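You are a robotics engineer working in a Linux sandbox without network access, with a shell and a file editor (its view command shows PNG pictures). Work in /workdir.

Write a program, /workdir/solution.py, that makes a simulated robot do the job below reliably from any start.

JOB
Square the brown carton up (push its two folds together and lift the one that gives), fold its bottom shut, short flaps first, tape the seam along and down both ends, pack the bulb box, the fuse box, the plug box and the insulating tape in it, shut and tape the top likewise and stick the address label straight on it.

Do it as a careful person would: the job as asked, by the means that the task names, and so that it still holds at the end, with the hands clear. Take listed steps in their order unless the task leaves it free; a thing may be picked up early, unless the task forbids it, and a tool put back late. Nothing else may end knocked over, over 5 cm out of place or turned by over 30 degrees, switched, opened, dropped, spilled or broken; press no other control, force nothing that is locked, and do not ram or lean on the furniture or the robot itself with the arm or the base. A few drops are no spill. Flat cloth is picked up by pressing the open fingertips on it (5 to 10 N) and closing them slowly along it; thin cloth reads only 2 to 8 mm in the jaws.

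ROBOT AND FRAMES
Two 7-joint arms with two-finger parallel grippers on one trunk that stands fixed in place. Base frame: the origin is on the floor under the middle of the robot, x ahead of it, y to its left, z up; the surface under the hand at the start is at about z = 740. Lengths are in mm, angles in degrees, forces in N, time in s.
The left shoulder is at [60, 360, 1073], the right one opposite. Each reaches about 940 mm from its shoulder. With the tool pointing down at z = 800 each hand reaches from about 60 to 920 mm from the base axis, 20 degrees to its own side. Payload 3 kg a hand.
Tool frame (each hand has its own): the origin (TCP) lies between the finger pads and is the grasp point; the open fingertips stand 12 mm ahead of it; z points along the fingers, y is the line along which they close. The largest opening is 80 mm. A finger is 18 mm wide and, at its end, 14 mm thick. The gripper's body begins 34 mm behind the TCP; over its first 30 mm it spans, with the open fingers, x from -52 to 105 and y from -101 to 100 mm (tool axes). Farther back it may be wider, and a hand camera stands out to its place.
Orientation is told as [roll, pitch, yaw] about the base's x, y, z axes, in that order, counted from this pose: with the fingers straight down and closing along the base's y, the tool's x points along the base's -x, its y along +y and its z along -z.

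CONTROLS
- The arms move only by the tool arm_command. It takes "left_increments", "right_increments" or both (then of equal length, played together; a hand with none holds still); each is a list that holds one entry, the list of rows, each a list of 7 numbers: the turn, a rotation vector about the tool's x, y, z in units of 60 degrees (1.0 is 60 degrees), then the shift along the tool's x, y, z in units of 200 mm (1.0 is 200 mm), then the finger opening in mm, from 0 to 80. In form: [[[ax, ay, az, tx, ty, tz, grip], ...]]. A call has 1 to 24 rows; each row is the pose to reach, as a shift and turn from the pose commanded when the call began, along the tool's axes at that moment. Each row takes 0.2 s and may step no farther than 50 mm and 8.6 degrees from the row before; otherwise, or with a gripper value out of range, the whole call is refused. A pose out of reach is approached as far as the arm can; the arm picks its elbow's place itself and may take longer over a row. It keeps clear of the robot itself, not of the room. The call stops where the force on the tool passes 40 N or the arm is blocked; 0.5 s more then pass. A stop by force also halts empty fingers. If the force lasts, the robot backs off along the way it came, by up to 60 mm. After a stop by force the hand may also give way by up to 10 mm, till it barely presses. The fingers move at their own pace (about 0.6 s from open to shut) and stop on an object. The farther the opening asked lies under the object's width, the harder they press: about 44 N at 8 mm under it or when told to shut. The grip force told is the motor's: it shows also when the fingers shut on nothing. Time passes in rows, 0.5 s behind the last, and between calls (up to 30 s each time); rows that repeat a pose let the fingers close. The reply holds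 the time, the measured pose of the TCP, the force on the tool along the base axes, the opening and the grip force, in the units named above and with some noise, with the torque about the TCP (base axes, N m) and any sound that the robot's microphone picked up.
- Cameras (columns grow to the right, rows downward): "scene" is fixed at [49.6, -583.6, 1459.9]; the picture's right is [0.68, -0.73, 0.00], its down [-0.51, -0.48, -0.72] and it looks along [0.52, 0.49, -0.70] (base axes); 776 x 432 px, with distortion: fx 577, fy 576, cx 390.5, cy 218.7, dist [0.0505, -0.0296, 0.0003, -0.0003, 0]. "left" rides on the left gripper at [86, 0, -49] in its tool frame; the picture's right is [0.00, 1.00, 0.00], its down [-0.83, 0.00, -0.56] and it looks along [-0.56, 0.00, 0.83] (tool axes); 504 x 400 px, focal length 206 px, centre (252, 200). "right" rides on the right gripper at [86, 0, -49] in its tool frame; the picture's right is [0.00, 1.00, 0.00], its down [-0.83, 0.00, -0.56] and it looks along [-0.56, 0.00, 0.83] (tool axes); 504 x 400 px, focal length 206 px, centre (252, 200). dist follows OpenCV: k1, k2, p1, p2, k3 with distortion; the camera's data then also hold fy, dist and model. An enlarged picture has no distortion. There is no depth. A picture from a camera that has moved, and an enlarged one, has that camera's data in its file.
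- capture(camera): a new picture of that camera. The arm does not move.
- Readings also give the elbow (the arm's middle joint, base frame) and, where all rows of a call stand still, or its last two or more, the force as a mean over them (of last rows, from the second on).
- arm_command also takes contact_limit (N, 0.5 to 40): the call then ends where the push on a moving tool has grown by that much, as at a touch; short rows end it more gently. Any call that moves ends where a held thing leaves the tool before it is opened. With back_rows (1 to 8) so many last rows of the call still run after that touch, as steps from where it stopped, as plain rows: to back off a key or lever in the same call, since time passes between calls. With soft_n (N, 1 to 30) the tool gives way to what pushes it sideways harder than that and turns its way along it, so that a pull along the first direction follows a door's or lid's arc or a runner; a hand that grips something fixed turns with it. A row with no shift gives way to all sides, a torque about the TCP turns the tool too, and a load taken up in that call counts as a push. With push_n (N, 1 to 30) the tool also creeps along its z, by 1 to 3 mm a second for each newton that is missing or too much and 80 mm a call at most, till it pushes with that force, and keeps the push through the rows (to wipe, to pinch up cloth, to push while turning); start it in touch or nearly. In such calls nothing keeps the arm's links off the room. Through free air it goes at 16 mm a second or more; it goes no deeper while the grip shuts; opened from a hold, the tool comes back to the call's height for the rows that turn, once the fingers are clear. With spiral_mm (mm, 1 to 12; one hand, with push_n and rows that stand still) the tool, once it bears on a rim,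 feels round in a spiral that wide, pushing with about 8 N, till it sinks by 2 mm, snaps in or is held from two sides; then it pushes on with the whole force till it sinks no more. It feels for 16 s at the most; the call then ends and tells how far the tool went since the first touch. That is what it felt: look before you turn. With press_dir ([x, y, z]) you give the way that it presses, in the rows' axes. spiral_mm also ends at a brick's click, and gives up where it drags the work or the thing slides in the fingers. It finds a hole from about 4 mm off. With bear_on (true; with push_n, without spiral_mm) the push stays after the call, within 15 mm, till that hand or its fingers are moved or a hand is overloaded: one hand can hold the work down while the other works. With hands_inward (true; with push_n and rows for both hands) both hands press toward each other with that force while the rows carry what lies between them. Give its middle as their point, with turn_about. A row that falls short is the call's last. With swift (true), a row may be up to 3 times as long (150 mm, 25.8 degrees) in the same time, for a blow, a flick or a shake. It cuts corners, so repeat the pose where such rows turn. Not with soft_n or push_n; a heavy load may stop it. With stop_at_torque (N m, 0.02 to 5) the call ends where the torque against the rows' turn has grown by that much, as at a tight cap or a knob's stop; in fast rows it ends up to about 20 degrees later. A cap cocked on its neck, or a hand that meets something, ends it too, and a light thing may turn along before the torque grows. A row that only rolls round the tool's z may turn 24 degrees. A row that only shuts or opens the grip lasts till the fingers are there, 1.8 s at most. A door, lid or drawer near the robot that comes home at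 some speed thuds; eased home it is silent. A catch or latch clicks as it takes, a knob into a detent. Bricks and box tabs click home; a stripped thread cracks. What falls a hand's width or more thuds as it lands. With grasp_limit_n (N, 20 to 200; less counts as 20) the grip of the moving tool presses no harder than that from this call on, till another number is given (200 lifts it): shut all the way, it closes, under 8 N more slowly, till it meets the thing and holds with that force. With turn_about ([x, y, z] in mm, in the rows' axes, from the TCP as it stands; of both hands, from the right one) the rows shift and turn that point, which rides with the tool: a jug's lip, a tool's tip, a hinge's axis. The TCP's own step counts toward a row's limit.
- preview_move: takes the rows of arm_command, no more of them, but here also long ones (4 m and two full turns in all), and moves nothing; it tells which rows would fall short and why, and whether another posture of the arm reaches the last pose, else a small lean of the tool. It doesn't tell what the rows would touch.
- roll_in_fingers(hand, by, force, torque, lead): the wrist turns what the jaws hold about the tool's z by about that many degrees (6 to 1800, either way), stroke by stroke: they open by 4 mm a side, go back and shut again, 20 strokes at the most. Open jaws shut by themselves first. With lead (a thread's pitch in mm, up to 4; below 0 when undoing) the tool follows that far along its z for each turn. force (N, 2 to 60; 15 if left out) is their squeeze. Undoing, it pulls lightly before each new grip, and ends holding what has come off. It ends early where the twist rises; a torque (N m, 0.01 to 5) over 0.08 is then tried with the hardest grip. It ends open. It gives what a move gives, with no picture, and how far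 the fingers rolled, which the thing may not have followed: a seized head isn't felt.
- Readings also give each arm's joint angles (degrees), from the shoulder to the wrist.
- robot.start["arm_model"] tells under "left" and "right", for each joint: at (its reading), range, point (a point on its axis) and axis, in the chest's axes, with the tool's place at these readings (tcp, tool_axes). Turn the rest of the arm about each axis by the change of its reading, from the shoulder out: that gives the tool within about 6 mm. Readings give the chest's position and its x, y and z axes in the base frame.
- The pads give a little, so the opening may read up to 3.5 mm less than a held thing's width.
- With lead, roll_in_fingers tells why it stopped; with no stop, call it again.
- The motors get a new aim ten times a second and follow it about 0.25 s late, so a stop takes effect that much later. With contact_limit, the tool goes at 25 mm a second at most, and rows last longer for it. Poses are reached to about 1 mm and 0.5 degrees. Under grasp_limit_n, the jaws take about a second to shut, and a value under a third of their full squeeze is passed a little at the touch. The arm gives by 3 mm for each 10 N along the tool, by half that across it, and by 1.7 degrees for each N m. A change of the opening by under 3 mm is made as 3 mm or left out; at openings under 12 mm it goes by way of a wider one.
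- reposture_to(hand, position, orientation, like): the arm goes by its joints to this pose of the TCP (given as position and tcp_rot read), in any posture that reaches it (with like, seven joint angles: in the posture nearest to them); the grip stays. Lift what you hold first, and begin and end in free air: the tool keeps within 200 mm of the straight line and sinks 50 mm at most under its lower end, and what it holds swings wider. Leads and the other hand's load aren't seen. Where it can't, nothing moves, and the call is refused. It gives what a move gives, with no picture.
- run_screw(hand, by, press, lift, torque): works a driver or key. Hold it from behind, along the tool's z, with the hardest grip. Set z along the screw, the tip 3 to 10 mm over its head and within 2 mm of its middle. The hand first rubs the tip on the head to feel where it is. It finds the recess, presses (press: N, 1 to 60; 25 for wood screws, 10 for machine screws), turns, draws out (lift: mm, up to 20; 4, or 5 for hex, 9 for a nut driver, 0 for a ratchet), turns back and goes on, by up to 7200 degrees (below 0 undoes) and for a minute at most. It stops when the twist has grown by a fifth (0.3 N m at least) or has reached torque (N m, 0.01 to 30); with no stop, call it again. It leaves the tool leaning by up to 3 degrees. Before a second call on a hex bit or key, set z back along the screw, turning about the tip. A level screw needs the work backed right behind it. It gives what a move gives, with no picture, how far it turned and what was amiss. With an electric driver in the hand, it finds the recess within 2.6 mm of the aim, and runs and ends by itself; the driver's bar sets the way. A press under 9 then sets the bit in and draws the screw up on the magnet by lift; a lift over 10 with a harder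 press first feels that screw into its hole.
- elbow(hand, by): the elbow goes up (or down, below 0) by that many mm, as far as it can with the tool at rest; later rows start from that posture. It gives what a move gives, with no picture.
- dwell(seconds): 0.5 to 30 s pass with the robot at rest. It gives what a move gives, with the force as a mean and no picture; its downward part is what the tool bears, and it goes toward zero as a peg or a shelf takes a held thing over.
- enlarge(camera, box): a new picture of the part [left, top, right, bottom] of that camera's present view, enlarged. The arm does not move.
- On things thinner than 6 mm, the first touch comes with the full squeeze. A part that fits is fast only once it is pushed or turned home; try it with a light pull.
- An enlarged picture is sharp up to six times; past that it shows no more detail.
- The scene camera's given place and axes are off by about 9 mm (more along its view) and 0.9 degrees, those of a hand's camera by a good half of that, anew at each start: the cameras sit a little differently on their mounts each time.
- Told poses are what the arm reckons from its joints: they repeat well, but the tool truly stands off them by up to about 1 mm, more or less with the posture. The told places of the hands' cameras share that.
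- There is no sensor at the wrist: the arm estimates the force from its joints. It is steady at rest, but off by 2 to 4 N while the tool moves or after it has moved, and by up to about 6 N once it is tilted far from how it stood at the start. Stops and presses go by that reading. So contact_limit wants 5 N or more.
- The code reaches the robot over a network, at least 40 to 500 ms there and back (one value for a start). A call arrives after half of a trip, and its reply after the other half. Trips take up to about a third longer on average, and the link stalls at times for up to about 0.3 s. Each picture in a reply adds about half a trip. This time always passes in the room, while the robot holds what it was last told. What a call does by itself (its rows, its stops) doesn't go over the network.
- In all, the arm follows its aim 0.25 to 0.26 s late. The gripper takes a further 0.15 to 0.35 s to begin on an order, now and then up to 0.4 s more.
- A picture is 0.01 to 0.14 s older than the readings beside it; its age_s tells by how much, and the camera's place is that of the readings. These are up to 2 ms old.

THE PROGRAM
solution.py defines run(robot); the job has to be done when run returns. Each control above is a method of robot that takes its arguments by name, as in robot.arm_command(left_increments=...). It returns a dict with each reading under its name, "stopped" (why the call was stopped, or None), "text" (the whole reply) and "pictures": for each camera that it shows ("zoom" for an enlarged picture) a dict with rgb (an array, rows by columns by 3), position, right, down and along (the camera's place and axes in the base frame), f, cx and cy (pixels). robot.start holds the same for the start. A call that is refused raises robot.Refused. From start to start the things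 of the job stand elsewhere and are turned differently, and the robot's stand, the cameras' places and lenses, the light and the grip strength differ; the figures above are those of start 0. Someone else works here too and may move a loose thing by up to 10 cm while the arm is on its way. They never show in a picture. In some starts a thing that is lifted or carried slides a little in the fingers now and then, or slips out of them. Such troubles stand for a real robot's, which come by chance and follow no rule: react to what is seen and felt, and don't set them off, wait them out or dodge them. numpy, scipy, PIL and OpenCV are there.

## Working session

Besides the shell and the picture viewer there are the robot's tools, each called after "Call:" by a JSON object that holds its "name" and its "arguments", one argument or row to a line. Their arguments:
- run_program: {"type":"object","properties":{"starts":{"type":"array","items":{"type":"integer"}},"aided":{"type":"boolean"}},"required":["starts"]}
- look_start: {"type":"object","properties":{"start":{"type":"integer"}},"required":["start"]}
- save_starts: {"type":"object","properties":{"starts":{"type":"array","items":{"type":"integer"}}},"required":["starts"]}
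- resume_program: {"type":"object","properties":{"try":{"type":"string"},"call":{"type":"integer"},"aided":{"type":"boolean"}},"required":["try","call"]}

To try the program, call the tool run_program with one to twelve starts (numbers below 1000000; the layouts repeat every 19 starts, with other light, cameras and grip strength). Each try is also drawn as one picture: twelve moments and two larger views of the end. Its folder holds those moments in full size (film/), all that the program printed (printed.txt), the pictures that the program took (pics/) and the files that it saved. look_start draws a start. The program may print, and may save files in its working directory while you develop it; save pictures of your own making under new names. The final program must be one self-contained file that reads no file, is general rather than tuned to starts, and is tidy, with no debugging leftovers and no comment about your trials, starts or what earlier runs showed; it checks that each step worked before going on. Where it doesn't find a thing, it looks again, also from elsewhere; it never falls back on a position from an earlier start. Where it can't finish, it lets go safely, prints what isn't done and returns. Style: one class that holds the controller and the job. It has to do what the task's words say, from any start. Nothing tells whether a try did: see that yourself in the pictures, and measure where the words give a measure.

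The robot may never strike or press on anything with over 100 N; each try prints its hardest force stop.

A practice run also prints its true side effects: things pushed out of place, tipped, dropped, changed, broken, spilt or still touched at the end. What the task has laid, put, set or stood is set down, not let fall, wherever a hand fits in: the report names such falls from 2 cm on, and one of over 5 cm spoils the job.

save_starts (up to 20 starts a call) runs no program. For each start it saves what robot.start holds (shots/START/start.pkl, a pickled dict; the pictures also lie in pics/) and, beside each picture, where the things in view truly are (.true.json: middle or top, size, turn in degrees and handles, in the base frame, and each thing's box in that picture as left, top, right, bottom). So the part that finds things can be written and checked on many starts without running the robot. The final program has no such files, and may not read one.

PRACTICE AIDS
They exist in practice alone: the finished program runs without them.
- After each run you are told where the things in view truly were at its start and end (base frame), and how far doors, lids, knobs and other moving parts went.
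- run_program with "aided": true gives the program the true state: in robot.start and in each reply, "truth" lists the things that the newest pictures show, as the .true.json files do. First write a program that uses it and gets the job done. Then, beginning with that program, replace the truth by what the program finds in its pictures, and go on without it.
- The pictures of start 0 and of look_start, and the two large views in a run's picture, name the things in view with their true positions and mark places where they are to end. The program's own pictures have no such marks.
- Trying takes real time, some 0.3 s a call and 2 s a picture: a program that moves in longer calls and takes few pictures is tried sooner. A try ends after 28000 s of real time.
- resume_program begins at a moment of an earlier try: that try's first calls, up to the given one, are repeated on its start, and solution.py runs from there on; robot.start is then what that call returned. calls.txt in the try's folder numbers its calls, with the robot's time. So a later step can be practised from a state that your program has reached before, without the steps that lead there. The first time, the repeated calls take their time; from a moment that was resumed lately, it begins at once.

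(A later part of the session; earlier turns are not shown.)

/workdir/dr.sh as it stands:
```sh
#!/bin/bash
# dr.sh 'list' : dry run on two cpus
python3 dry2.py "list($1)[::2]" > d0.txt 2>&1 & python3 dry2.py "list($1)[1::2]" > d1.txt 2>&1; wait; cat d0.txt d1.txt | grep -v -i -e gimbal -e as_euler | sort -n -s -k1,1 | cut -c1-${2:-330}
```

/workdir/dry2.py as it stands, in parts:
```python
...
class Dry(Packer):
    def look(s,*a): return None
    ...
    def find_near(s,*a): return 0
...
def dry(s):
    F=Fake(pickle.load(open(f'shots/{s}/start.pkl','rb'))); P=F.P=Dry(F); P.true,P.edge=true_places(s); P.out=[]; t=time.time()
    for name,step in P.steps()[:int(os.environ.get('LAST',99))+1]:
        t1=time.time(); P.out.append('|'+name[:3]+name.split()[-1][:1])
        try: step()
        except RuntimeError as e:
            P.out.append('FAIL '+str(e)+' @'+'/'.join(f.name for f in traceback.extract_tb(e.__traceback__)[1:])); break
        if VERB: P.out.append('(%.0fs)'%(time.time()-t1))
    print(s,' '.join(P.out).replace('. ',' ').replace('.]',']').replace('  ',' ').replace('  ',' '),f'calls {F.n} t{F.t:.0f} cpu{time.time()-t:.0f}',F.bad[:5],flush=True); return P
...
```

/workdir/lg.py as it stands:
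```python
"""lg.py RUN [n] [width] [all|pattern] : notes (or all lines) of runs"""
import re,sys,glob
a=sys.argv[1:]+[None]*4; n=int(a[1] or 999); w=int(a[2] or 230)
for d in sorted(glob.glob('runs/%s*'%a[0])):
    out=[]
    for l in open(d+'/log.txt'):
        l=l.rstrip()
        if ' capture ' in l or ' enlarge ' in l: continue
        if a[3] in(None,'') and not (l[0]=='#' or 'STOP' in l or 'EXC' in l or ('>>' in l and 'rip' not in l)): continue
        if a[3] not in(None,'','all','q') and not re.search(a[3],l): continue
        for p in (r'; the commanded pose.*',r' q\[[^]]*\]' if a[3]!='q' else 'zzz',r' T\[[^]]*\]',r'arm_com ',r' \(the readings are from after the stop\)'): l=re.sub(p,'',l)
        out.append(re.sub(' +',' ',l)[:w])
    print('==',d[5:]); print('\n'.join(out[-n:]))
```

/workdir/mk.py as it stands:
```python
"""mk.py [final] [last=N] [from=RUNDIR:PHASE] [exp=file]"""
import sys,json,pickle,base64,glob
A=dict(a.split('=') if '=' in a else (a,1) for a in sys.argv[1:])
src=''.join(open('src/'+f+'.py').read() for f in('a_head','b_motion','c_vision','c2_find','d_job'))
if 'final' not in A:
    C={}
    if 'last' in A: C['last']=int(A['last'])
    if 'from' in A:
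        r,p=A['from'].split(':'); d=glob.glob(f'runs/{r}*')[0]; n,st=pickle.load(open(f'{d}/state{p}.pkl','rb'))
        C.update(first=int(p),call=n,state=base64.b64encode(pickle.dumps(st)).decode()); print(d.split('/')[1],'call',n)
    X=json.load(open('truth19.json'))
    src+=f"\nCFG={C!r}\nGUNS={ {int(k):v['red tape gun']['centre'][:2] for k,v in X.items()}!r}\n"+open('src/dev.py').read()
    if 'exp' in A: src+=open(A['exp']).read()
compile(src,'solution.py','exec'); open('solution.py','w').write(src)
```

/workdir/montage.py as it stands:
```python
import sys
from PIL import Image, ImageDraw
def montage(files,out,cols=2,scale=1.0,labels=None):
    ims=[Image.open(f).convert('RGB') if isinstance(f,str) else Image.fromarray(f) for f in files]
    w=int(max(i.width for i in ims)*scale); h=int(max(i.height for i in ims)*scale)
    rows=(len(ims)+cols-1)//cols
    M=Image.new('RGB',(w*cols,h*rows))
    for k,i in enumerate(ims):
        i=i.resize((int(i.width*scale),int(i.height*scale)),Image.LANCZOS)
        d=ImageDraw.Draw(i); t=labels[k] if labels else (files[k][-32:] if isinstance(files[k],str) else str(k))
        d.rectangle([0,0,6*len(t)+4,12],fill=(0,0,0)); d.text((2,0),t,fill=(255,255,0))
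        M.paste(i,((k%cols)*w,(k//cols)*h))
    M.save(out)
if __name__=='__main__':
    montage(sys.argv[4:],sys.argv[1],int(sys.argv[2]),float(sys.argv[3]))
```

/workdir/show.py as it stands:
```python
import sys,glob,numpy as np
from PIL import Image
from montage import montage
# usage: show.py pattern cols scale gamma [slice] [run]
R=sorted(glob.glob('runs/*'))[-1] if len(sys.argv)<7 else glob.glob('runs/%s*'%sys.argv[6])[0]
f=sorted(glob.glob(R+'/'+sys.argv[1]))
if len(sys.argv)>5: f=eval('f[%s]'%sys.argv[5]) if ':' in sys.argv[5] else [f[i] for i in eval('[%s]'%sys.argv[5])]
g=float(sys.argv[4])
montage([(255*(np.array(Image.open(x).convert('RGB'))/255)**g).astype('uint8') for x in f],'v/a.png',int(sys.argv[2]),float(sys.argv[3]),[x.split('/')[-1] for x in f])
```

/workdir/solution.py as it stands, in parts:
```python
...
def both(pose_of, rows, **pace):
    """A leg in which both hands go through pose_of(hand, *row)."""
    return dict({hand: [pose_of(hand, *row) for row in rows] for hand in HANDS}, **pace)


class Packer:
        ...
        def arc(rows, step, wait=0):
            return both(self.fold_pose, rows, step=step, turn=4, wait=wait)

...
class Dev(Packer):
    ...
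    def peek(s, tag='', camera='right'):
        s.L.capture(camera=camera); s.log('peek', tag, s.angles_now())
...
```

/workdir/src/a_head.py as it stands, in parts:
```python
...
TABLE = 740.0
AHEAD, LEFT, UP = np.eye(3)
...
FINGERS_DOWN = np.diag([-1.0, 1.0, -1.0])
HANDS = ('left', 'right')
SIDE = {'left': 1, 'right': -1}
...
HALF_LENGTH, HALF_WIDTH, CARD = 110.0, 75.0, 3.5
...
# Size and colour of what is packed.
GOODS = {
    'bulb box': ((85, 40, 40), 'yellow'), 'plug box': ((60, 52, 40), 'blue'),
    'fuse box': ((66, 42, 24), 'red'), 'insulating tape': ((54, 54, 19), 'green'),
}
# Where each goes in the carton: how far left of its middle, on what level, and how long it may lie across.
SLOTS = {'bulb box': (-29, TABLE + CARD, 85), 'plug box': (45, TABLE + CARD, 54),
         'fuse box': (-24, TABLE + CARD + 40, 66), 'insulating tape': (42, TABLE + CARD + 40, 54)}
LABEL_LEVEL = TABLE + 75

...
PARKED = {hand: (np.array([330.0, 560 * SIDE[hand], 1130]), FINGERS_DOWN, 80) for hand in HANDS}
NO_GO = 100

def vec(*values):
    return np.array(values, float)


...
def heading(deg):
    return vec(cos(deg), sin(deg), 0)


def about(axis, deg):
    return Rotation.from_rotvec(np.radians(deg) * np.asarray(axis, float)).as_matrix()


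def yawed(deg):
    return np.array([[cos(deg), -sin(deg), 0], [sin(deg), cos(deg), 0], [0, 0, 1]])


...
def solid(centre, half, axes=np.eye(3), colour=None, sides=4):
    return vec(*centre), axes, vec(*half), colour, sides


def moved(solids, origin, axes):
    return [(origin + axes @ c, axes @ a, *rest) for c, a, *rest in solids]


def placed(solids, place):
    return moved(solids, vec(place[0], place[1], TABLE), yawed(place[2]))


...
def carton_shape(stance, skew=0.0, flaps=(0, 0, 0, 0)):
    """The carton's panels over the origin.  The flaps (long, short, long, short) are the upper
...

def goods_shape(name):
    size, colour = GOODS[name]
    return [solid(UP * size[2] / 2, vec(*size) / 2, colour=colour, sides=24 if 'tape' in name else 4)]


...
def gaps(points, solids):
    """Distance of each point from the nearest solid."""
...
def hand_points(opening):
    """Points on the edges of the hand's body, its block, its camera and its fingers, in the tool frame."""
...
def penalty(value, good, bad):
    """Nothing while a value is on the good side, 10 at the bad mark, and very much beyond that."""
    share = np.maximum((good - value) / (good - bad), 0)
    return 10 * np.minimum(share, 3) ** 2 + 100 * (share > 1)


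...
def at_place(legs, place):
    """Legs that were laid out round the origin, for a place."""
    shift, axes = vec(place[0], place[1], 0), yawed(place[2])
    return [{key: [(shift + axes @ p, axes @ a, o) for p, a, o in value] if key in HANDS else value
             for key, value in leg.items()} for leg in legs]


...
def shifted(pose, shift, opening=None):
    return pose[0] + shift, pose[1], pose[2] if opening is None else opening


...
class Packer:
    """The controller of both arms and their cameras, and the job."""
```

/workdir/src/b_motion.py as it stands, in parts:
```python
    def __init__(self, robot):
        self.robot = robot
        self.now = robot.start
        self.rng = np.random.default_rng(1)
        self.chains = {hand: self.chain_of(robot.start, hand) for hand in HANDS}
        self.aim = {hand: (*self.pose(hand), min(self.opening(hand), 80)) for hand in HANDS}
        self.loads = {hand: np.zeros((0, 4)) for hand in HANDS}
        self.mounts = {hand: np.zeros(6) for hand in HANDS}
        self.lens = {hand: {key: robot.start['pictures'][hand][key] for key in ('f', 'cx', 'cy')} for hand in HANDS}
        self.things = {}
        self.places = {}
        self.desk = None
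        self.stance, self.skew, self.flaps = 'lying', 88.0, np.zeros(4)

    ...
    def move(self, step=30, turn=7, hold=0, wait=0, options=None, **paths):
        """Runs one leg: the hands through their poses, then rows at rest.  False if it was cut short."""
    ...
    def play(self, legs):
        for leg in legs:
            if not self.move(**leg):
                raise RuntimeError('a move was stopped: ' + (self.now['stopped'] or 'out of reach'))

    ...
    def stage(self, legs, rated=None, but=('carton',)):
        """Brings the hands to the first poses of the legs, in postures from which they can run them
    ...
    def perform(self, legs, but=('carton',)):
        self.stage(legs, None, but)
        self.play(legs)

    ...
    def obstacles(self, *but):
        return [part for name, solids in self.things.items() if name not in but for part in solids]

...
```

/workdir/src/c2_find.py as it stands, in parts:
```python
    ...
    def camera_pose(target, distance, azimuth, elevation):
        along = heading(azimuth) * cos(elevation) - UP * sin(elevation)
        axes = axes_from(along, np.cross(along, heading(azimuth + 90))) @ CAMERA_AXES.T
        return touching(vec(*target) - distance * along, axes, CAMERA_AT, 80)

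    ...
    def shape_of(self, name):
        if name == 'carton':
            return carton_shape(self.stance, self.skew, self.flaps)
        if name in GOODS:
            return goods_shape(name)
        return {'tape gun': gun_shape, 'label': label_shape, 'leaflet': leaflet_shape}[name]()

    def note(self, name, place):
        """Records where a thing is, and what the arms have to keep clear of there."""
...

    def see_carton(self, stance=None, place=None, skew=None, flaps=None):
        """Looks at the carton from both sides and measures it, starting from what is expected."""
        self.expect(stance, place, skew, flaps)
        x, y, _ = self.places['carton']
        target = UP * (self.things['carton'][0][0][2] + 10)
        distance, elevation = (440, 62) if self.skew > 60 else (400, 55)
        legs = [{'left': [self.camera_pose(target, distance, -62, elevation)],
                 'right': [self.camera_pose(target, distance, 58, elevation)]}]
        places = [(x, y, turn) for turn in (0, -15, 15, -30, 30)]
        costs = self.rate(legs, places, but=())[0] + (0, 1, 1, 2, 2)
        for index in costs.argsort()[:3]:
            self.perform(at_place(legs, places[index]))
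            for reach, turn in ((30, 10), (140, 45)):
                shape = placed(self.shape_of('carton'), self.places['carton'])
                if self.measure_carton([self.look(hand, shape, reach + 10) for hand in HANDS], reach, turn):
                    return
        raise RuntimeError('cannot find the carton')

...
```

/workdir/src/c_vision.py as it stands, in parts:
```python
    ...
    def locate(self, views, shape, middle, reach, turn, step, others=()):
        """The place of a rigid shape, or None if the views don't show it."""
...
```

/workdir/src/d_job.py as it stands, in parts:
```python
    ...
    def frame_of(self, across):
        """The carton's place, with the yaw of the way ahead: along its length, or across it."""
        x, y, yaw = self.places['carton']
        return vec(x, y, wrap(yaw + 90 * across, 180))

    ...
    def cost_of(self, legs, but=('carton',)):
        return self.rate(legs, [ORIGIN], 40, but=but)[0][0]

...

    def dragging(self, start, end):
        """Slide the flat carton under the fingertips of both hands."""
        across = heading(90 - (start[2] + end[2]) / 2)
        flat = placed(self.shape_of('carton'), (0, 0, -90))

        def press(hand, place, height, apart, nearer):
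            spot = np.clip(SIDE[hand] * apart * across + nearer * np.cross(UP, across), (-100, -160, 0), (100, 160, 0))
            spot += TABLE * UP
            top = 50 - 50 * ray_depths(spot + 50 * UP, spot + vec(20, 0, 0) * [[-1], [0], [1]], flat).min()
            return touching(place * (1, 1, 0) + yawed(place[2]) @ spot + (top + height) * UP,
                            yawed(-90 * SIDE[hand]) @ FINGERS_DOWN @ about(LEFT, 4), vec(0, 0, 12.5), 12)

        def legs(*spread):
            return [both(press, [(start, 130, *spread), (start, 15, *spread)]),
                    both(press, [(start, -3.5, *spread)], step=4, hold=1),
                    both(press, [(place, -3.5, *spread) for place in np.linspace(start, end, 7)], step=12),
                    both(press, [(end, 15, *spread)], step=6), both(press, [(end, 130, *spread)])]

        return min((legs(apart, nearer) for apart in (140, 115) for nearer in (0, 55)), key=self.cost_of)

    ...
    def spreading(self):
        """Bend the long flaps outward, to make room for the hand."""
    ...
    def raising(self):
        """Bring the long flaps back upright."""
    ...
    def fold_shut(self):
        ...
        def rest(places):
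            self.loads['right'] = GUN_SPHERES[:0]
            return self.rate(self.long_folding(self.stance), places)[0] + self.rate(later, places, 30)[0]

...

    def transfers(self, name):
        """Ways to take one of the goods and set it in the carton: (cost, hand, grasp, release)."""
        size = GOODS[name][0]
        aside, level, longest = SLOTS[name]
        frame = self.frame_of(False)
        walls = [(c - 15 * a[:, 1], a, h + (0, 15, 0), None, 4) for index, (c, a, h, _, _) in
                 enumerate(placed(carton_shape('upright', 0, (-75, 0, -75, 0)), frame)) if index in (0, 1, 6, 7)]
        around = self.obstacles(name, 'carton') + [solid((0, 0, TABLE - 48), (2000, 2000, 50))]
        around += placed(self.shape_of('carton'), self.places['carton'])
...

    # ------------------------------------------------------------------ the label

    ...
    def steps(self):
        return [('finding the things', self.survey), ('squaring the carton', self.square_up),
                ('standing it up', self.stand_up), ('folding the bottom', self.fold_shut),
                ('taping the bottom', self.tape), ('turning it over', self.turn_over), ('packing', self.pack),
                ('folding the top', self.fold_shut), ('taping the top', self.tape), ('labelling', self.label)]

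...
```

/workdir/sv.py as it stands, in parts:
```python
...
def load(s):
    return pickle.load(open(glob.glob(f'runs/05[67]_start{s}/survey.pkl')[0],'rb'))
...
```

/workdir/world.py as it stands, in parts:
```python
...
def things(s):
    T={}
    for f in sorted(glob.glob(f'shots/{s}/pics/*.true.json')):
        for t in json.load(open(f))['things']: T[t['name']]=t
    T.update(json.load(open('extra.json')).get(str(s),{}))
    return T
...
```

```bash
cd /workdir; python3 - <<'EOF'
p='/workdir/src/d_job.py'; s=open(p).read()
a=s.index("    def transfers("); b=s.index("    # ------------------------------------------------------------------ the label")
s=s[:a]+'''    def transfers(self, name, source, spot, yaws, longest=100):
        """Ways to take one of the goods from a place and set it on a spot, with the hand at one of the yaws
        there: (cost, hand, grasp, release, the thing's place after it), the best first."""
        size, round_ = self.sizes[name], name == 'insulating tape'
        flaps = self.flaps + (-28, 0, -28, 0) * (spot[2] > TABLE)
        others = self.obstacles(name, 'carton') + [solid((0, 0, TABLE - 56), (2000, 2000, 50))]
        around = [others + placed(carton_shape('upright', 0, angles), self.places['carton']) for angles in (self.flaps, flaps)]
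        ways = []
        for turn in range(0, 360, 30 if round_ else 90):
            length, width = size[:2] if turn % 180 == 0 else size[1::-1]
            if width > 70 or length > longest:
                continue
            opening = min(80, width + 20)
            reach = 0 if round_ else length / 2 - 12
            holds = list(itertools.product((0, 5, 10, 15, 20, 25), np.unique(np.linspace(-reach, reach, 5)), (-4, 1)))

            def poses(point, yaw):
                return [(point + max(size[2] + rise, 18) * UP - offset * heading(yaw),
                         yawed(yaw) @ FINGERS_DOWN @ about(LEFT, pitch), opening) for pitch, offset, rise in holds]

            def tightness(some, solids):
                points = np.array([position + hand_points(opening) @ axes.T for position, axes, _ in some])
                rooms = gaps(points + UP * vec(0, 20, 40, 70)[:, None, None, None], solids).min((0, 2))
                return penalty(rooms, 9, 2)

            grasps = poses(vec(source[0], source[1], TABLE), source[2] + turn)
            taking = tightness(grasps, around[0]) + np.abs(holds - vec(0, 0, -4)) @ (0.02, 0.03, 0.6)
            for yaw in yaws * bool(taking.min() < NO_GO):
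                releases = poses(spot, yaw)
                costs = taking + tightness(releases, around[1])
                best = costs.argmin()
                for hand in HANDS * bool(costs[best] < NO_GO):
                    reaching = sum(self.cost_of([{hand: [self.over(pose), pose]}], self.small_things())
                                   for pose in (grasps[best], releases[best]))
                    ways.append((costs[best] + reaching, hand, grasps[best], releases[best], vec(*spot[:2], yaw - turn)))
        return sorted((way for way in ways if way[0] < NO_GO), key=lambda way: way[0])

    @staticmethod
    def small_things():
        return (*GOODS, 'carton', 'label')

    @staticmethod
    def over(pose):
        return shifted(pose, UP * (975 - pose[0][2]))

    def packings(self, name, source):
        aside, under, longest = SLOTS[name]
        frame = self.frame_of(False)
        spot = frame * (1, 1, 0) + aside * heading(frame[2] + 90) + (TABLE + CARD + (self.sizes[under][2] if under else 0)) * UP
        return self.transfers(name, source, spot, [frame[2] - 90, frame[2] + 90], longest)

    def next_transfer(self, name):
        """The way into the carton, or to a free spot from where there is one.  Also gives which of the two."""
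        source = self.places[name]
        direct = self.packings(name, source)
        if direct and direct[0][0] < 28:
            return direct[0], True
        frame = self.frame_of(False)
        spots = np.array([(x, y, TABLE) for x in np.arange(self.desk + 55, 700, 25) for y in np.arange(-200, 300, 25)])
        costs = (penalty(gaps(spots + 10 * UP, self.obstacles(name)), 110, 50)
                 + 0.01 * np.linalg.norm(spots[:, :2] - (450, frame[1] + 200), axis=1))
        best = (direct[0][0], direct[0], True) if direct else (2 * NO_GO, None, False)
        for _ in range(5):
            spot = spots[costs.argmin()]
            costs[np.linalg.norm(spots - spot, axis=1) < 60] += NO_GO
            for way in self.transfers(name, source, spot, [-90, -45, 0, 45, 90])[:6]:
                onward = self.packings(name, way[4])
                if onward and way[0] + onward[0][0] + 8 < best[0]:
                    best = (way[0] + onward[0][0] + 8, way, False)
            if best[0] < 30:
                break
        if best[1] is None:
            raise RuntimeError('cannot take the ' + name)
        return best[1:]

    def take(self, name, hand, grasp):
        """Looks at one of the goods from close by and lifts it.  False if it has to be tried anew."""
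        self.stage([{hand: [self.over(grasp), grasp]}], but=self.small_things())
        self.play([{hand: [shifted(grasp, 110 * UP)]}])
        before = self.places[name]
        off = self.find_near(hand, name)
        if off is None or off > 6:
            self.play([{hand: [self.over(grasp)]}])
            self.find_again(name)
            return False
        turn = yawed(self.places[name][2] - before[2])
        grasp = (self.places[name] * (1, 1, 0) + turn @ (grasp[0] - before * (1, 1, 0)), turn @ grasp[1], grasp[2])
        self.play([{hand: [shifted(grasp, 35 * UP)]}])
        if self.move(step=8, options={'contact_limit': 9}, **{hand: [grasp]}):
            self.move(hold=5, options={'grasp_limit_n': 20}, **{hand: [shifted(grasp, 0, 0)]})
            if min(abs(self.opening(hand) - side) for side in self.sizes[name][:2]) < 5:
                if self.move(**{hand: [shifted(self.over(grasp), 0, 0)]}) and self.opening(hand) > 15:
                    del self.things[name]
                    self.loads[hand] = np.array([(0, 0, 10, 55)])
                    return True
        self.play([{hand: [shifted(self.aim[hand], 0, grasp[2])], 'hold': 3}, {hand: [self.over(grasp)]}])
        self.find_again(name)
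        return False

    def set_down(self, name, hand, release, place):
        width = self.opening(hand)
        self.stage([{hand: [shifted(self.over(release), 0, 0), shifted(release, 0, 0)]}], but=self.small_things())
        self.play([{hand: [shifted(release, 150 * UP, 0)]}])
        self.move(step=8, hold=2, options={'contact_limit': 9}, **{hand: [shifted(release, UP, 0)]})
        if self.aim[hand][0][2] > release[0][2] + 12:
            raise RuntimeError('the ' + name + ' does not go down')
        opening = min(width + 16, 80)
        self.loads[hand] = NO_LOAD
        self.play([{hand: [shifted(self.aim[hand], 0, opening)], 'hold': 3},
                   {hand: [shifted(self.over(release), 0, opening)], 'step': 20}])
        self.note(name, place)
        self.things[name] = moved(self.things[name], (release[0][2] - max(self.sizes[name][2] - 2, 18) - TABLE) * UP, np.eye(3))

    def pack(self):
        self.perform(at_place(self.spreading(), self.frame_of(False)))
        self.see_carton(flaps=(-53, 0, -53, 0))
        for name in GOODS:
            for _ in range(6):
                (self.cost, hand, grasp, release, place), inside = self.next_transfer(name)
                if self.take(name, hand, grasp):
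                    self.set_down(name, hand, release, place)
                    if inside:
                        break
            else:
                raise RuntimeError('cannot take the ' + name)
        for name in GOODS:
            del self.things[name]
        self.see_carton()
        self.perform(at_place(self.raising(), self.frame_of(False)))
        self.see_carton(flaps=(0, 0, 0, 0))

'''+s[b:]
s=s.replace("(-28, 0, -28, 0) * (spot","vec(-28, 0, -28, 0) * (spot").replace("GUN_SPHERES[:0]","NO_LOAD").replace("np.zeros((0, 4))","NO_LOAD")
open(p,'w').write(s)
p='/workdir/src/a_head.py'; s=open(p).read()
a=s.index("GOODS = {"); b=s.index("LABEL_LEVEL =")
s=s[:a]+'''GOODS = {
    'bulb box': ((85, 40, 40), 'yellow'), 'fuse box': ((66, 42, 24), 'red'),
    'plug box': ((60, 52, 40), 'blue'), 'insulating tape': ((54, 54, 19), 'green'),
}
# Where each goes in the carton: how far left of its middle, on what, and how long it may lie across.
SLOTS = {'bulb box': (-29, None, 85), 'fuse box': (-32, 'bulb box', 66),
         'plug box': (45, None, 54), 'insulating tape': (42, 'plug box', 54)}
'''+s[b:]
s=s.replace("NO_GO = 100","NO_LOAD = np.zeros((0, 4))\nNO_GO = 100")
s=s.replace('''def goods_shape(name):
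    size, colour = GOODS[name]
    return [solid(UP * size[2] / 2, vec(*size) / 2, colour=colour,''','''def goods_shape(name, size):
    return [solid(UP * size[2] / 2, vec(*size) / 2, colour=GOODS[name][1],''')
open(p,'w').write(s)
p='/workdir/src/b_motion.py'; s=open(p).read()
s=s.replace("np.zeros((0, 4))","NO_LOAD").replace("        self.desk = None\n","        self.sizes = {name: size for name, (size, _) in GOODS.items()}\n        self.desk = None\n")
open(p,'w').write(s)
p='/workdir/src/c2_find.py'; s=open(p).read()
s=s.replace("return goods_shape(name)","return goods_shape(name, self.sizes[name])")
s=s.replace("    def see_carton(",'''    def find_again(self, name):
        """Looks for a loose thing that is not where it was, from above and then from round about."""
        shape, before = self.shape_of(name), self.places[name]
        hand = 'right' if before[1] < -50 else 'left'
        views = []
        for azimuth, elevation, reach in ((0, 85, 130), (-50 * SIDE[hand], 65, 250), (40 * SIDE[hand], 65, 400)):
            self.perform([{hand: [self.camera_pose((*before[:2], TABLE), 420, azimuth, elevation)]}])
            views += [self.look(hand), self.look(hand, placed(shape, before), 110)]
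            place = self.locate(views, shape, before, reach, 0 if name == 'insulating tape' else 180,
                                12 if name in GOODS else 20, self.obstacles(name))
            if place is not None:
                return self.note(name, place)
        raise RuntimeError('cannot find the ' + name)

    def see_carton(''')
open(p,'w').write(s)
p='/workdir/dry2.py'; s=open(p).read()
a=s.index("    def transfers("); b=s.index("    def dragging(")
s=s[:a]+'''    def next_transfer(s,n):
        w,i=Packer.next_transfer(s,n); R=w[2][1]; s.out.append(f"{n[:4]}:{w[1][0]}{w[0]:.0f}"+('' if i else f'>{w[4]}')); return w,i
    def take(s,n,h,g):
        s.robot.held={h:s.sizes[n][1]}; r=Packer.take(s,n,h,g); return r
    def set_down(s,*a): Packer.set_down(s,*a); s.robot.held={}
'''+s[b:]
s=s.replace("    for name,step in P.steps()[:int(os.environ.get('LAST',99))+1]:\n","""    first=int(os.environ.get('FIRST',0))
    if first: st,F.r=pickle.load(open(f'dry/{s}_{first}.pkl','rb')); P.__dict__.update(st); P.now=F.r
    for i,(name,step) in list(enumerate(P.steps()))[first:int(os.environ.get('LAST',99))+1]:
        pickle.dump(({k:v for k,v in P.__dict__.items() if k not in('robot','out','now')},{k:v for k,v in F.r.items() if k!='pictures'}),open(f'dry/{s}_{i}.pkl','wb'))
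""")
open(p,'w').write(s)
EOF
mkdir -p dry; timeout 575 ./dr.sh '[15,7,8,9,11,13,16,17,14,2]' 400 | sed 's/|fint |squc.*|pacp//'
```

```text
2  bulb:r4 fuse:r4 plug:l5 insu:r4 |folt [ 572 -162 10]c1 [ 539 -186 20]c6 |tapt |labl calls 418 t910 cpu41 []
7  bulb:r3 fuse:r4 plug:l15 insu:l3 |folt [ 462 -109 0]c2 FAIL no room on the desk @fold_shut/station/station calls 333 t712 cpu25 []
8  bulb:r3 fuse:r3 plug:r13 insu:r4 |folt [ 562 -204 0]c1 [ 559 -180 20]c6 |tapt |labl calls 409 t896 cpu38 []
9  bulb:r4 fuse:r3 plug:l2>[422 75 0] plug:r4 FAIL cannot take the insulating tape @pack/next_transfer/next_transfer calls 295 t627 cpu44 []
11  bulb:r4 fuse:r3 plug:l1>[ 372 -50 -225] plug:r4 insu:r3 |folt [ 557 -251 0]c1 [ 524 -227 20]c7 |tapt |labl calls 442 t953 cpu49 []
13  bulb:r5 fuse:r4 plug:r17 insu:r4 |folt [ 597 -208 0]c1 [ 614 -160 10]c7 |tapt |labl calls 424 t923 cpu38 []
14  bulb:r3 fuse:r4 plug:l4 insu:l4 |folt [ 537 -105 0]c1 [ 459 -153 30]c15 |tapt |labl calls 447 t963 cpu145 []
15  bulb:r4 fuse:r3 plug:r5 insu:r3 |folt [ 477 -229 0]c1 [ 459 -277 30]c10 |tapt |labl calls 432 t933 cpu46 []
16  bulb:r3 fuse:r3 plug:r17 insu:r5 |folt [ 572 -231 10]c1 [ 524 -231 20]c7 |tapt |labl calls 423 t917 cpu48 []
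17  bulb:r3 fuse:r3 plug:r17 insu:l7 |folt [ 492 -205 0]c2 [ 459 -277 30]c12 |tapt |labl calls 423 t918 cpu37 []
```

```bash
cd /workdir; ls runs | tail -3; cat > x1.py <<'EOF'
class Exp(Dev):
    def squaring(s):
        L=Packer.squaring(s); arc=lambda rows,step,wait=0: both(s.fold_pose,rows,step=step,turn=4,wait=wait)
        L[4]['wait']=0
        if s.layout==15:
            L[4:5]=[arc([(120,40,(40,0),1,130),(100,28,(40,0),0,140),(78,20,(38,0),0,145)],8,3),arc([(100,25,(38,0),0,145)],8,5),L[4]]
        return L
    def play(s,legs):
        for l in legs:
            Packer.play(s,[l])
            if s.stance=='lying' and s.desk and len(legs)>6 and 'turn' in l: s.peek()
EOF
python3 mk.py exp=x1.py; grep -c . solution.py
```

```text
062_start1
062_start2
062_start8
1477
```

Call:
{"name": "run_program", "arguments": {
  "starts": [15,1,8],
  "aided": true
}}

```text
start 15: the program ran to its end; ended at 122 s after 70 calls; force stops 0; side effects: none; picture: runs/063_start15/film.png
truly, at the start (base frame, mm): brown carton middle [427.0, -180.0, 742.0], turned -83.0 degrees; bulb box middle [330.0, 7.0, 760.0], turned -36.0 degrees; brown carton inside top [383.0, -186.0, 818.0], turned -83.0 degrees; fuse box middle [395.0, 105.0, 752.0], turned -99.0 degrees; plug box middle [560.0, 116.0, 760.0], turned -168.0 degrees; insulating tape middle [430.0, 17.0, 749.0], turned 88.0 degrees; address label middle [575.0, -6.0, 815.0], turned -111.0 degrees; label feeder middle [599.0, -15.0, 777.0], turned -111.0 degrees; brown carton back top flap middle [533.0, -319.0, 751.0], turned to 0.0 degrees (shut 90.0, open 0.0); brown carton back wall middle [445.0, -329.0, 751.0], turned to 178.0 degrees (shut 90.0, open 0.0); box file middle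 [813.0, 65.0, 890.0], turned -88.0 degrees; brown carton right top flap middle [533.0, -354.0, 744.0], turned to -0.0 degrees (shut 90.0, open 0.0); brown carton right wall middle [449.0, -364.0, 744.0], turned to 2.0 degrees (shut 90.0, open 0.0); brown carton back bottom flap middle [356.0, -340.0, 751.0], turned to 0.0 degrees (shut 90.0, open 0.0); brown carton right bottom flap middle [364.0, -374.0, 744.0], turned to -0.0 degrees (shut 90.0, open 0.0); brown carton front top flap middle [515.0, -170.0, 742.0], turned to 0.0 degrees (shut 90.0, open 0.0)
truly, at the end (base frame, mm): brown carton middle [333.0, -182.0, 742.0], turned -85.0 degrees; bulb box middle [330.0, 7.0, 760.0], turned -36.0 degrees; brown carton inside top [289.0, -187.0, 818.0], turned -85.0 degrees; fuse box middle [395.0, 105.0, 752.0], turned -99.0 degrees; plug box middle [560.0, 116.0, 760.0], turned -168.0 degrees; insulating tape middle [430.0, 17.0, 749.0], turned 88.0 degrees; address label middle [575.0, -6.0, 815.0], turned -111.0 degrees; brown carton right wall middle [351.0, -367.0, 744.0], turned to 2.0 degrees (shut 90.0, open 0.0); brown carton back wall middle [347.0, -332.0, 751.0], turned to 178.0 degrees (shut 90.0, open 0.0); brown carton left wall middle [330.0, -147.0, 748.0], turned to 2.0 degrees (shut 90.0, open 0.0); brown carton right bottom flap middle [266.0, -375.0, 744.0], turned to -0.0 degrees (shut 90.0, open 0.0); brown carton back bottom flap middle [259.0, -340.0, 751.0], turned to 0.0 degrees (shut 90.0, open 0.0); brown carton left top flap middle [414.0, -139.0, 748.0], turned to 0.0 degrees (shut 90.0, open 0.0); brown carton right top flap middle [435.0, -359.0, 744.0], turned to -0.0 degrees (shut 90.0, open 0.0); brown carton front top flap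 middle [422.0, -174.0, 742.0], turned to 0.0 degrees (shut 90.0, open 0.0); brown carton left bottom flap middle [245.0, -156.0, 748.0], turned to 0.0 degrees (shut 90.0, open 0.0)
truly, parts that move: brown carton back top flap turns from 90 (shut) to 0 (open) degrees: 0 at the start, 0 to 0 on the way, 0 at the end; brown carton back wall turns from 90 (shut) to 0 (open) degrees: 178 at the start, 178 to 178 on the way, 178 at the end; brown carton right top flap turns from 90 (shut) to 0 (open) degrees: -0 at the start, -0 to -0 on the way, -0 at the end; brown carton right wall turns from 90 (shut) to 0 (open) degrees: 2 at the start, 2 to 2 on the way, 2 at the end; brown carton back bottom flap turns from 90 (shut) to 0 (open) degrees: 0 at the start, 0 to 0 on the way, 0 at the end; brown carton right bottom flap turns from 90 (shut) to 0 (open) degrees: -0 at the start, -0 to -0 on the way, -0 at the end; brown carton front top flap turns from 90 (shut) to 0 (open) degrees: 0 at the start, 0 to 0 on the way, 0 at the end; brown carton front bottom flap turns from 90 (shut) to 0 (open) degrees: 0 at the start, 0 to 0 on the way, 0 at the end
Stopped: a move was stopped: out of reach. Not done: squaring the carton, standing it up, folding the bottom, taping the bottom, turning it over, packing, folding the top, taping the top, labelling, end.

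start 1: the program ran to its end; ended at 101 s after 78 calls; force stops 1, the hardest at 40 N; side effects: none; picture: runs/063_start1/film.png
truly, at the start (base frame, mm): brown carton middle [483.0, -180.0, 742.0], turned -90.0 degrees; bulb box middle [356.0, -7.0, 760.0], turned -16.0 degrees; brown carton inside top [438.0, -180.0, 818.0], turned -90.0 degrees; fuse box middle [368.0, 104.0, 752.0], turned -15.0 degrees; plug box middle [505.0, 132.0, 760.0], turned 32.0 degrees; insulating tape middle [505.0, -36.0, 749.0], turned -77.0 degrees; address label middle [608.0, 75.0, 815.0], turned -90.0 degrees; label feeder middle [634.0, 75.0, 777.0], turned -90.0 degrees; brown carton back wall middle [483.0, -330.0, 751.0], turned to 178.0 degrees (shut 90.0, open 0.0); brown carton back bottom flap middle [394.0, -330.0, 751.0], turned to 0.0 degrees (shut 90.0, open 0.0); brown carton left wall middle [483.0, -145.0, 748.0], turned to 2.0 degrees (shut 90.0, open 0.0); brown carton right wall middle [483.0, -365.0, 744.0], turned to 2.0 degrees (shut 90.0, open 0.0); brown carton front bottom flap middle [394.0, -180.0, 742.0], turned to 0.0 degrees (shut 90.0, open 0.0); brown carton back top flap middle [572.0, -330.0, 751.0], turned to 0.0 degrees (shut 90.0, open 0.0); brown carton left bottom flap middle [398.0, -145.0, 748.0], turned to 0.0 degrees (shut 90.0, open 0.0); brown carton right bottom flap middle [398.0, -365.0, 744.0], turned to -0.0 degrees (shut 90.0, open 0.0)
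truly, at the end (base frame, mm): bulb box middle [356.0, -7.0, 760.0], turned -16.0 degrees; brown carton inside top [394.0, -204.0, 818.0], turned -90.0 degrees; fuse box middle [368.0, 104.0, 752.0], turned -15.0 degrees; plug box middle [505.0, 132.0, 760.0], turned 32.0 degrees; insulating tape middle [505.0, -36.0, 749.0], turned -77.0 degrees; address label middle [608.0, 75.0, 815.0], turned -90.0 degrees; brown carton right wall middle [439.0, -389.0, 744.0], turned to 2.0 degrees (shut 90.0, open 0.0); brown carton left wall middle [438.0, -169.0, 748.0], turned to 2.0 degrees (shut 90.0, open 0.0); brown carton right bottom flap middle [354.0, -389.0, 744.0], turned to -0.0 degrees (shut 90.0, open 0.0); brown carton back wall middle [439.0, -354.0, 751.0], turned to 178.0 degrees (shut 90.0, open 0.0); brown carton left bottom flap middle [353.0, -169.0, 748.0], turned to 0.0 degrees (shut 90.0, open 0.0); brown carton right top flap middle [523.0, -389.0, 744.0], turned to -0.0 degrees (shut 90.0, open 0.0); brown carton left top flap middle [523.0, -169.0, 748.0], turned to 0.0 degrees (shut 90.0, open 0.0); red tape gun middle [507.0, -581.0, 769.0], turned 10.0 degrees; brown carton back bottom flap middle [350.0, -354.0, 751.0], turned to 0.0 degrees (shut 90.0, open 0.0); brown carton back top flap middle [527.0, -354.0, 751.0], turned to 0.0 degrees (shut 90.0, open 0.0)
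truly, parts that move: brown carton back wall turns from 90 (shut) to 0 (open) degrees: 178 at the start, 178 to 178 on the way, 178 at the end; brown carton back bottom flap turns from 90 (shut) to 0 (open) degrees: 0 at the start, 0 to 0 on the way, 0 at the end; brown carton left wall turns from 90 (shut) to 0 (open) degrees: 2 at the start, 2 to 2 on the way, 2 at the end; brown carton right wall turns from 90 (shut) to 0 (open) degrees: 2 at the start, 2 to 2 on the way, 2 at the end; brown carton front bottom flap turns from 90 (shut) to 0 (open) degrees: 0 at the start, 0 to 0 on the way, 0 at the end; brown carton back top flap turns from 90 (shut) to 0 (open) degrees: 0 at the start, 0 to 0 on the way, 0 at the end; brown carton left bottom flap turns from 90 (shut) to 0 (open) degrees: 0 at the start, 0 to 0 on the way, 0 at the end; brown carton right bottom flap turns from 90 (shut) to 0 (open) degrees: -0 at the start, -0 to -0 on the way, -0 at the end
Stopped: a move was stopped: stopped in row 7 (right hand): the force on the tool passed its limit at 40 N (the readings are from after the stop); the commanded pose is now the measured one. Not done: squaring the carton, standing it up, folding the bottom, taping the bottom, turning it over, packing, folding the top, taping the top, labelling, end.

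start 8: the program ran to its end; ended at 110 s after 78 calls; force stops 1, the hardest at 45 N; side effects: none; picture: runs/063_start8/film.png
truly, at the start (base frame, mm): brown carton middle [521.0, -150.0, 742.0], turned -77.0 degrees; bulb box middle [446.0, 64.0, 760.0], turned -59.0 degrees; brown carton inside top [478.0, -160.0, 818.0], turned -77.0 degrees; fuse box middle [413.0, 178.0, 752.0], turned -68.0 degrees; plug box middle [539.0, 159.0, 760.0], turned 160.0 degrees; insulating tape middle [549.0, 32.0, 749.0], turned -160.0 degrees; address label middle [661.0, 60.0, 815.0], turned -80.0 degrees; brown carton back top flap middle [642.0, -275.0, 751.0], turned to 0.0 degrees (shut 90.0, open 0.0); brown carton back wall middle [556.0, -296.0, 751.0], turned to 178.0 degrees (shut 90.0, open 0.0); brown carton right top flap middle [646.0, -310.0, 744.0], turned to -0.0 degrees (shut 90.0, open 0.0); brown carton right wall middle [564.0, -330.0, 744.0], turned to 2.0 degrees (shut 90.0, open 0.0); brown carton front top flap middle [607.0, -129.0, 742.0], turned to 0.0 degrees (shut 90.0, open 0.0); brown carton left top flap middle [596.0, -96.0, 748.0], turned to 0.0 degrees (shut 90.0, open 0.0); brown carton back bottom flap middle [469.0, -316.0, 751.0], turned to 0.0 degrees (shut 90.0, open 0.0); brown carton left wall middle [513.0, -116.0, 748.0], turned to 2.0 degrees (shut 90.0, open 0.0); brown carton right bottom flap middle [481.0, -350.0, 744.0], turned to -0.0 degrees (shut 90.0, open 0.0)
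truly, at the end (base frame, mm): bulb box middle [446.0, 64.0, 760.0], turned -59.0 degrees; brown carton inside top [390.0, -162.0, 818.0], turned -79.0 degrees; fuse box middle [413.0, 178.0, 752.0], turned -68.0 degrees; plug box middle [539.0, 159.0, 760.0], turned 160.0 degrees; insulating tape middle [549.0, 32.0, 749.0], turned -160.0 degrees; address label middle [661.0, 60.0, 815.0], turned -80.0 degrees; brown carton left wall middle [427.0, -119.0, 748.0], turned to 2.0 degrees (shut 90.0, open 0.0); brown carton right wall middle [468.0, -336.0, 744.0], turned to 2.0 degrees (shut 90.0, open 0.0); brown carton left bottom flap middle [344.0, -135.0, 748.0], turned to 0.0 degrees (shut 90.0, open 0.0); brown carton right bottom flap middle [385.0, -351.0, 744.0], turned to -0.0 degrees (shut 90.0, open 0.0); brown carton right top flap middle [552.0, -320.0, 744.0], turned to -0.0 degrees (shut 90.0, open 0.0); brown carton left top flap middle [511.0, -103.0, 748.0], turned to 0.0 degrees (shut 90.0, open 0.0); brown carton back wall middle [462.0, -301.0, 751.0], turned to 178.0 degrees (shut 90.0, open 0.0); red tape gun middle [547.0, -526.0, 769.0], turned 16.0 degrees; brown carton back bottom flap middle [375.0, -317.0, 751.0], turned to 0.0 degrees (shut 90.0, open 0.0); brown carton front bottom flap middle [347.0, -170.0, 742.0], turned to 0.0 degrees (shut 90.0, open 0.0)
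truly, parts that move: brown carton back top flap turns from 90 (shut) to 0 (open) degrees: 0 at the start, 0 to 0 on the way, 0 at the end; brown carton back wall turns from 90 (shut) to 0 (open) degrees: 178 at the start, 178 to 178 on the way, 178 at the end; brown carton right top flap turns from 90 (shut) to 0 (open) degrees: -0 at the start, -0 to -0 on the way, -0 at the end; brown carton right wall turns from 90 (shut) to 0 (open) degrees: 2 at the start, 2 to 2 on the way, 2 at the end; brown carton front top flap turns from 90 (shut) to 0 (open) degrees: 0 at the start, 0 to 0 on the way, 0 at the end; brown carton left top flap turns from 90 (shut) to 0 (open) degrees: 0 at the start, 0 to 0 on the way, 0 at the end; brown carton back bottom flap turns from 90 (shut) to 0 (open) degrees: 0 at the start, 0 to 0 on the way, 0 at the end; brown carton left wall turns from 90 (shut) to 0 (open) degrees: 2 at the start, 2 to 2 on the way, 2 at the end
Stopped: a move was stopped: stopped in row 7 (left hand): the force on the tool passed its limit at 45 N (the readings are from after the stop); the commanded pose is now the measured one. Not done: squaring the carton, standing it up, folding the bottom, taping the bottom, turning it over, packing, folding the top, taping the top, labelling, end.
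```

```bash
cd /workdir; python3 lg.py 063 99 170
```

```text
== 063_start1
# PHASE 0 finding the things
# survey layout 1 desk 300.0
# PHASE 1 squaring the carton
# station [435 -279 0] cost 14
# carton lying True [437.2 -278.1 -89.9] moved [2.2 0.9 0.1] err [0 0 0] skew 88.0 [-0 0 0 0] q0.86 W2/178/2 F-/-0/0/0 z742.0 tilt0
# station [437.2 -278.1 0.1] cost 6
78 t101 STOP stopped in row 7 (right hand): the force on the tool passed its limit at 40 N
# FAIL RuntimeError('a move was stopped: stopped in row 7 (right hand): the force on the tool passed its limit at 40 N
== 063_start15
# PHASE 0 finding the things
# survey layout 15 desk 255.0 tape gun[161.7 -12.2 -64.4]
# PHASE 1 squaring the carton
# station [360 -348.5 0 ] cost 20
70 t122 |l [338 -142 805] [0 4 -90] F[0 0 -2] w11.7 g0 |r [336 -371 780] [0 4 90] F[-1 -1 1] w12.5 g0 >>right hand out of reach, approached as far as the arm can: row 1 (
# FAIL RuntimeError('a move was stopped: out of reach') square_up:1129/perform:390/play:1699/play:333
== 063_start8
# PHASE 0 finding the things
# survey layout 8 desk 351.0
# PHASE 1 squaring the carton
# station [441 -227.6 10 ] cost 15
# carton lying True [446.7 -228.1 -79.2] moved [5.7 -0.6 0.8] err [0 0 0] skew 88.0 [0 0 0 0] q0.88 W2/178/2 F0/-/0/0 z742.0 tilt0
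# station [446.7 -228.1 10.8] cost 6
78 t110 STOP stopped in row 7 (left hand): the force on the tool passed its limit at 45 N
# FAIL RuntimeError('a move was stopped: stopped in row 7 (left hand): the force on the tool passed its limit at 45 N
```

```bash
cd /workdir; for r in 063_start1 063_start8; do grep -E '^7[5-8] ' runs/$r/log.txt | sed 's/ q\[[^]]*\]//g; s/STOP.*measured one//' | cut -c1-250; done;  for r in 061_start5 062_start2; do grep -A8 'PHASE 1' runs/$r/log.txt | tail -1 >/dev/null; grep -E 'arm_com.*w(39|40).*w(39|40)' runs/$r/log.txt | head -4 | sed 's/ q\[[^]]*\]//g' | cut -c1-250; done; tail -5 runs/063_start15/log.txt | cut -c1-520
```

```text
75 repostu t96   |l [437 -79 893] [0 0 -90] F[1 1 -1] T[-0.14 -0.02 0.03] w79.9 g0
76 repostu t97   |r [424 -422 995] [2 1 75] F[-2 1 1] T[-0.08 -0.38 0.03] w79.5 g0
77 repostu t98   |r [437 -478 894] [0 0 90] F[0 2 -1] T[-0.27 0.07 0.07] w79.5 g0
78 arm_com t101  
75 repostu t104   |l [409 -33 892] [0 0 -79] F[0 0 2] T[0.03 0.12 -0.02] w80.1 g0
76 repostu t105   |r [449 -369 1000] [2 2 80] F[1 -2 1] T[0.19 0.09 -0.09] w80.1 g0
77 repostu t107   |r [484 -423 893] [0 0 101] F[-1 -3 1] T[0.26 0.02 -0.07] w80.1 g0
78 arm_com t110  
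65 arm_com t93   |l [420 -55 753] [0 0 -70] F[-2 0 0] T[-0.08 -0.25 -0.05] w40.0 g0 |r [557 -429 754] [0 0 110] F[0 1 -1] T[-0.07 0.25 -0.11] w40.0 g0
67 arm_com t95   |l [424 -61 752] [0 1 -70] F[-12 29 10] T[-0.28 -0.07 -0.03] w40.0 g0 |r [556 -425 755] [0 1 110] F[10 -26 -3] T[-0.13 0.27 0.2] w40.0 g0
69 arm_com t98   |l [422 -59 759] [0 0 -70] F[-5 6 -3] T[0.17 -0.16 0.21] w40.0 g0 |r [554 -419 795] [0 0 110] F[2 -6 -2] T[-0.06 -0.08 -0.14] w40.0 g0
71 arm_com t104   |l [468 -186 868] [0 -28 -70] F[0 3 0] T[-0.11 0.1 -0.31] w40.0 g0 |r [566 -452 878] [0 0 110] F[-1 -3 -1] T[0.13 0.04 -0.06] w39.9 g0
66 arm_com t90   |l [431 -14 752] [0 0 -53] F[1 -1 0] T[0.13 0.17 0.17] w40.0 g0 |r [673 -330 754] [0 0 127] F[0 0 1] T[-0.32 -0.06 -0.08] w40.0 g0
68 arm_com t92   |l [436 -21 752] [0 1 -53] F[-19 22 10] T[0.42 0.04 -0.16] w40.0 g0 |r [670 -330 757] [0 1 127] F[18 -21 1] T[-0.58 -0.1 0.06] w40.0 g0
70 arm_com t95   |l [434 -18 758] [0 0 -53] F[-4 5 -2] T[0.18 0.03 0.04] w40.0 g0 |r [666 -322 795] [0 0 127] F[6 -6 -1] T[-0.08 -0.09 -0.13] w40.0 g0
72 arm_com t100   |l [515 -125 867] [0 -28 -53] F[0 2 -1] T[-0.25 0.14 0.29] w40.0 g0 |r [688 -350 879] [0 0 127] F[2 -1 -1] T[-0.22 0.01 -0.12] w40.0 g0
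67 arm_com t115   |l [436 -141 763] [0 4 -90] F[-2 4 11] T[-0.14 0.03 -0.1] w11.7 g0 q[33 45 21 104 -28 40 -18] |r [439 -369 765] [0 4 90] F[-2 -3 12] T[0.23 0.13 -0.02] w12.5 g0 q[86 -82 -107 150 -103 77 -34]
68 arm_com t120   |l [341 -143 763] [0 4 -90] F[4 4 8] T[-0.21 0.18 0.09] w11.7 g0 q[38 39 22 116 -30 34 -8] |r [338 -371 765] [0 4 90] F[4 -1 16] T[0.12 0.16 -0.22] w12.0 g0 q[96 -31 -121 164 -96 30 -23]
69 arm_com t122   |l [338 -142 777] [0 4 -90] F[0 0 -2] T[-0.14 0.05 0.02] w11.7 g0 q[37 37 23 117 -28 35 -10] |r [336 -371 780] [0 4 90] F[0 -2 1] T[0.21 0.14 -0.13] w12.5 g0 q[113 -15 -134 166 -83 15 -29]
70 arm_com t122   |l [338 -142 805] [0 4 -90] F[0 0 -2] T[0.0 0.07 -0.04] w11.7 g0 q[36 34 25 118 -26 38 -11] |r [336 -371 780] [0 4 90] F[-1 -1 1] T[0.18 0.07 -0.16] w12.5 g0 q[113 -15 -134 166 -83 15 -29] >>right hand out of reach, approached as far as the arm can: row 1 (row 1: the arm would meet the robot's body; short by 29.0 mm and 0.0 degrees)
# FAIL RuntimeError('a move was stopped: out of reach') square_up:1129/perform:390/play:1699/play:333
```

```bash
cd /workdir; ls runs/063_start15/pics | grep png | head -30 | tr '\n' ' '; python3 show.py 'pics/*.png' 3 0.8 0.8 3,5,6,7,21,22 063_start15
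```

```text
000_left.png 000_right.png 000_scene.png 007_right.png 008_zoom.png 011_right.png 012_zoom.png 016_right.png 017_zoom.png 022_right.png 023_zoom.png 027_right.png 028_zoom.png 037_left.png 038_zoom.png 043_left.png 044_zoom.png 049_left.png 050_zoom.png 055_left.png 056_zoom.png 064_right.png 071_left.png 
```

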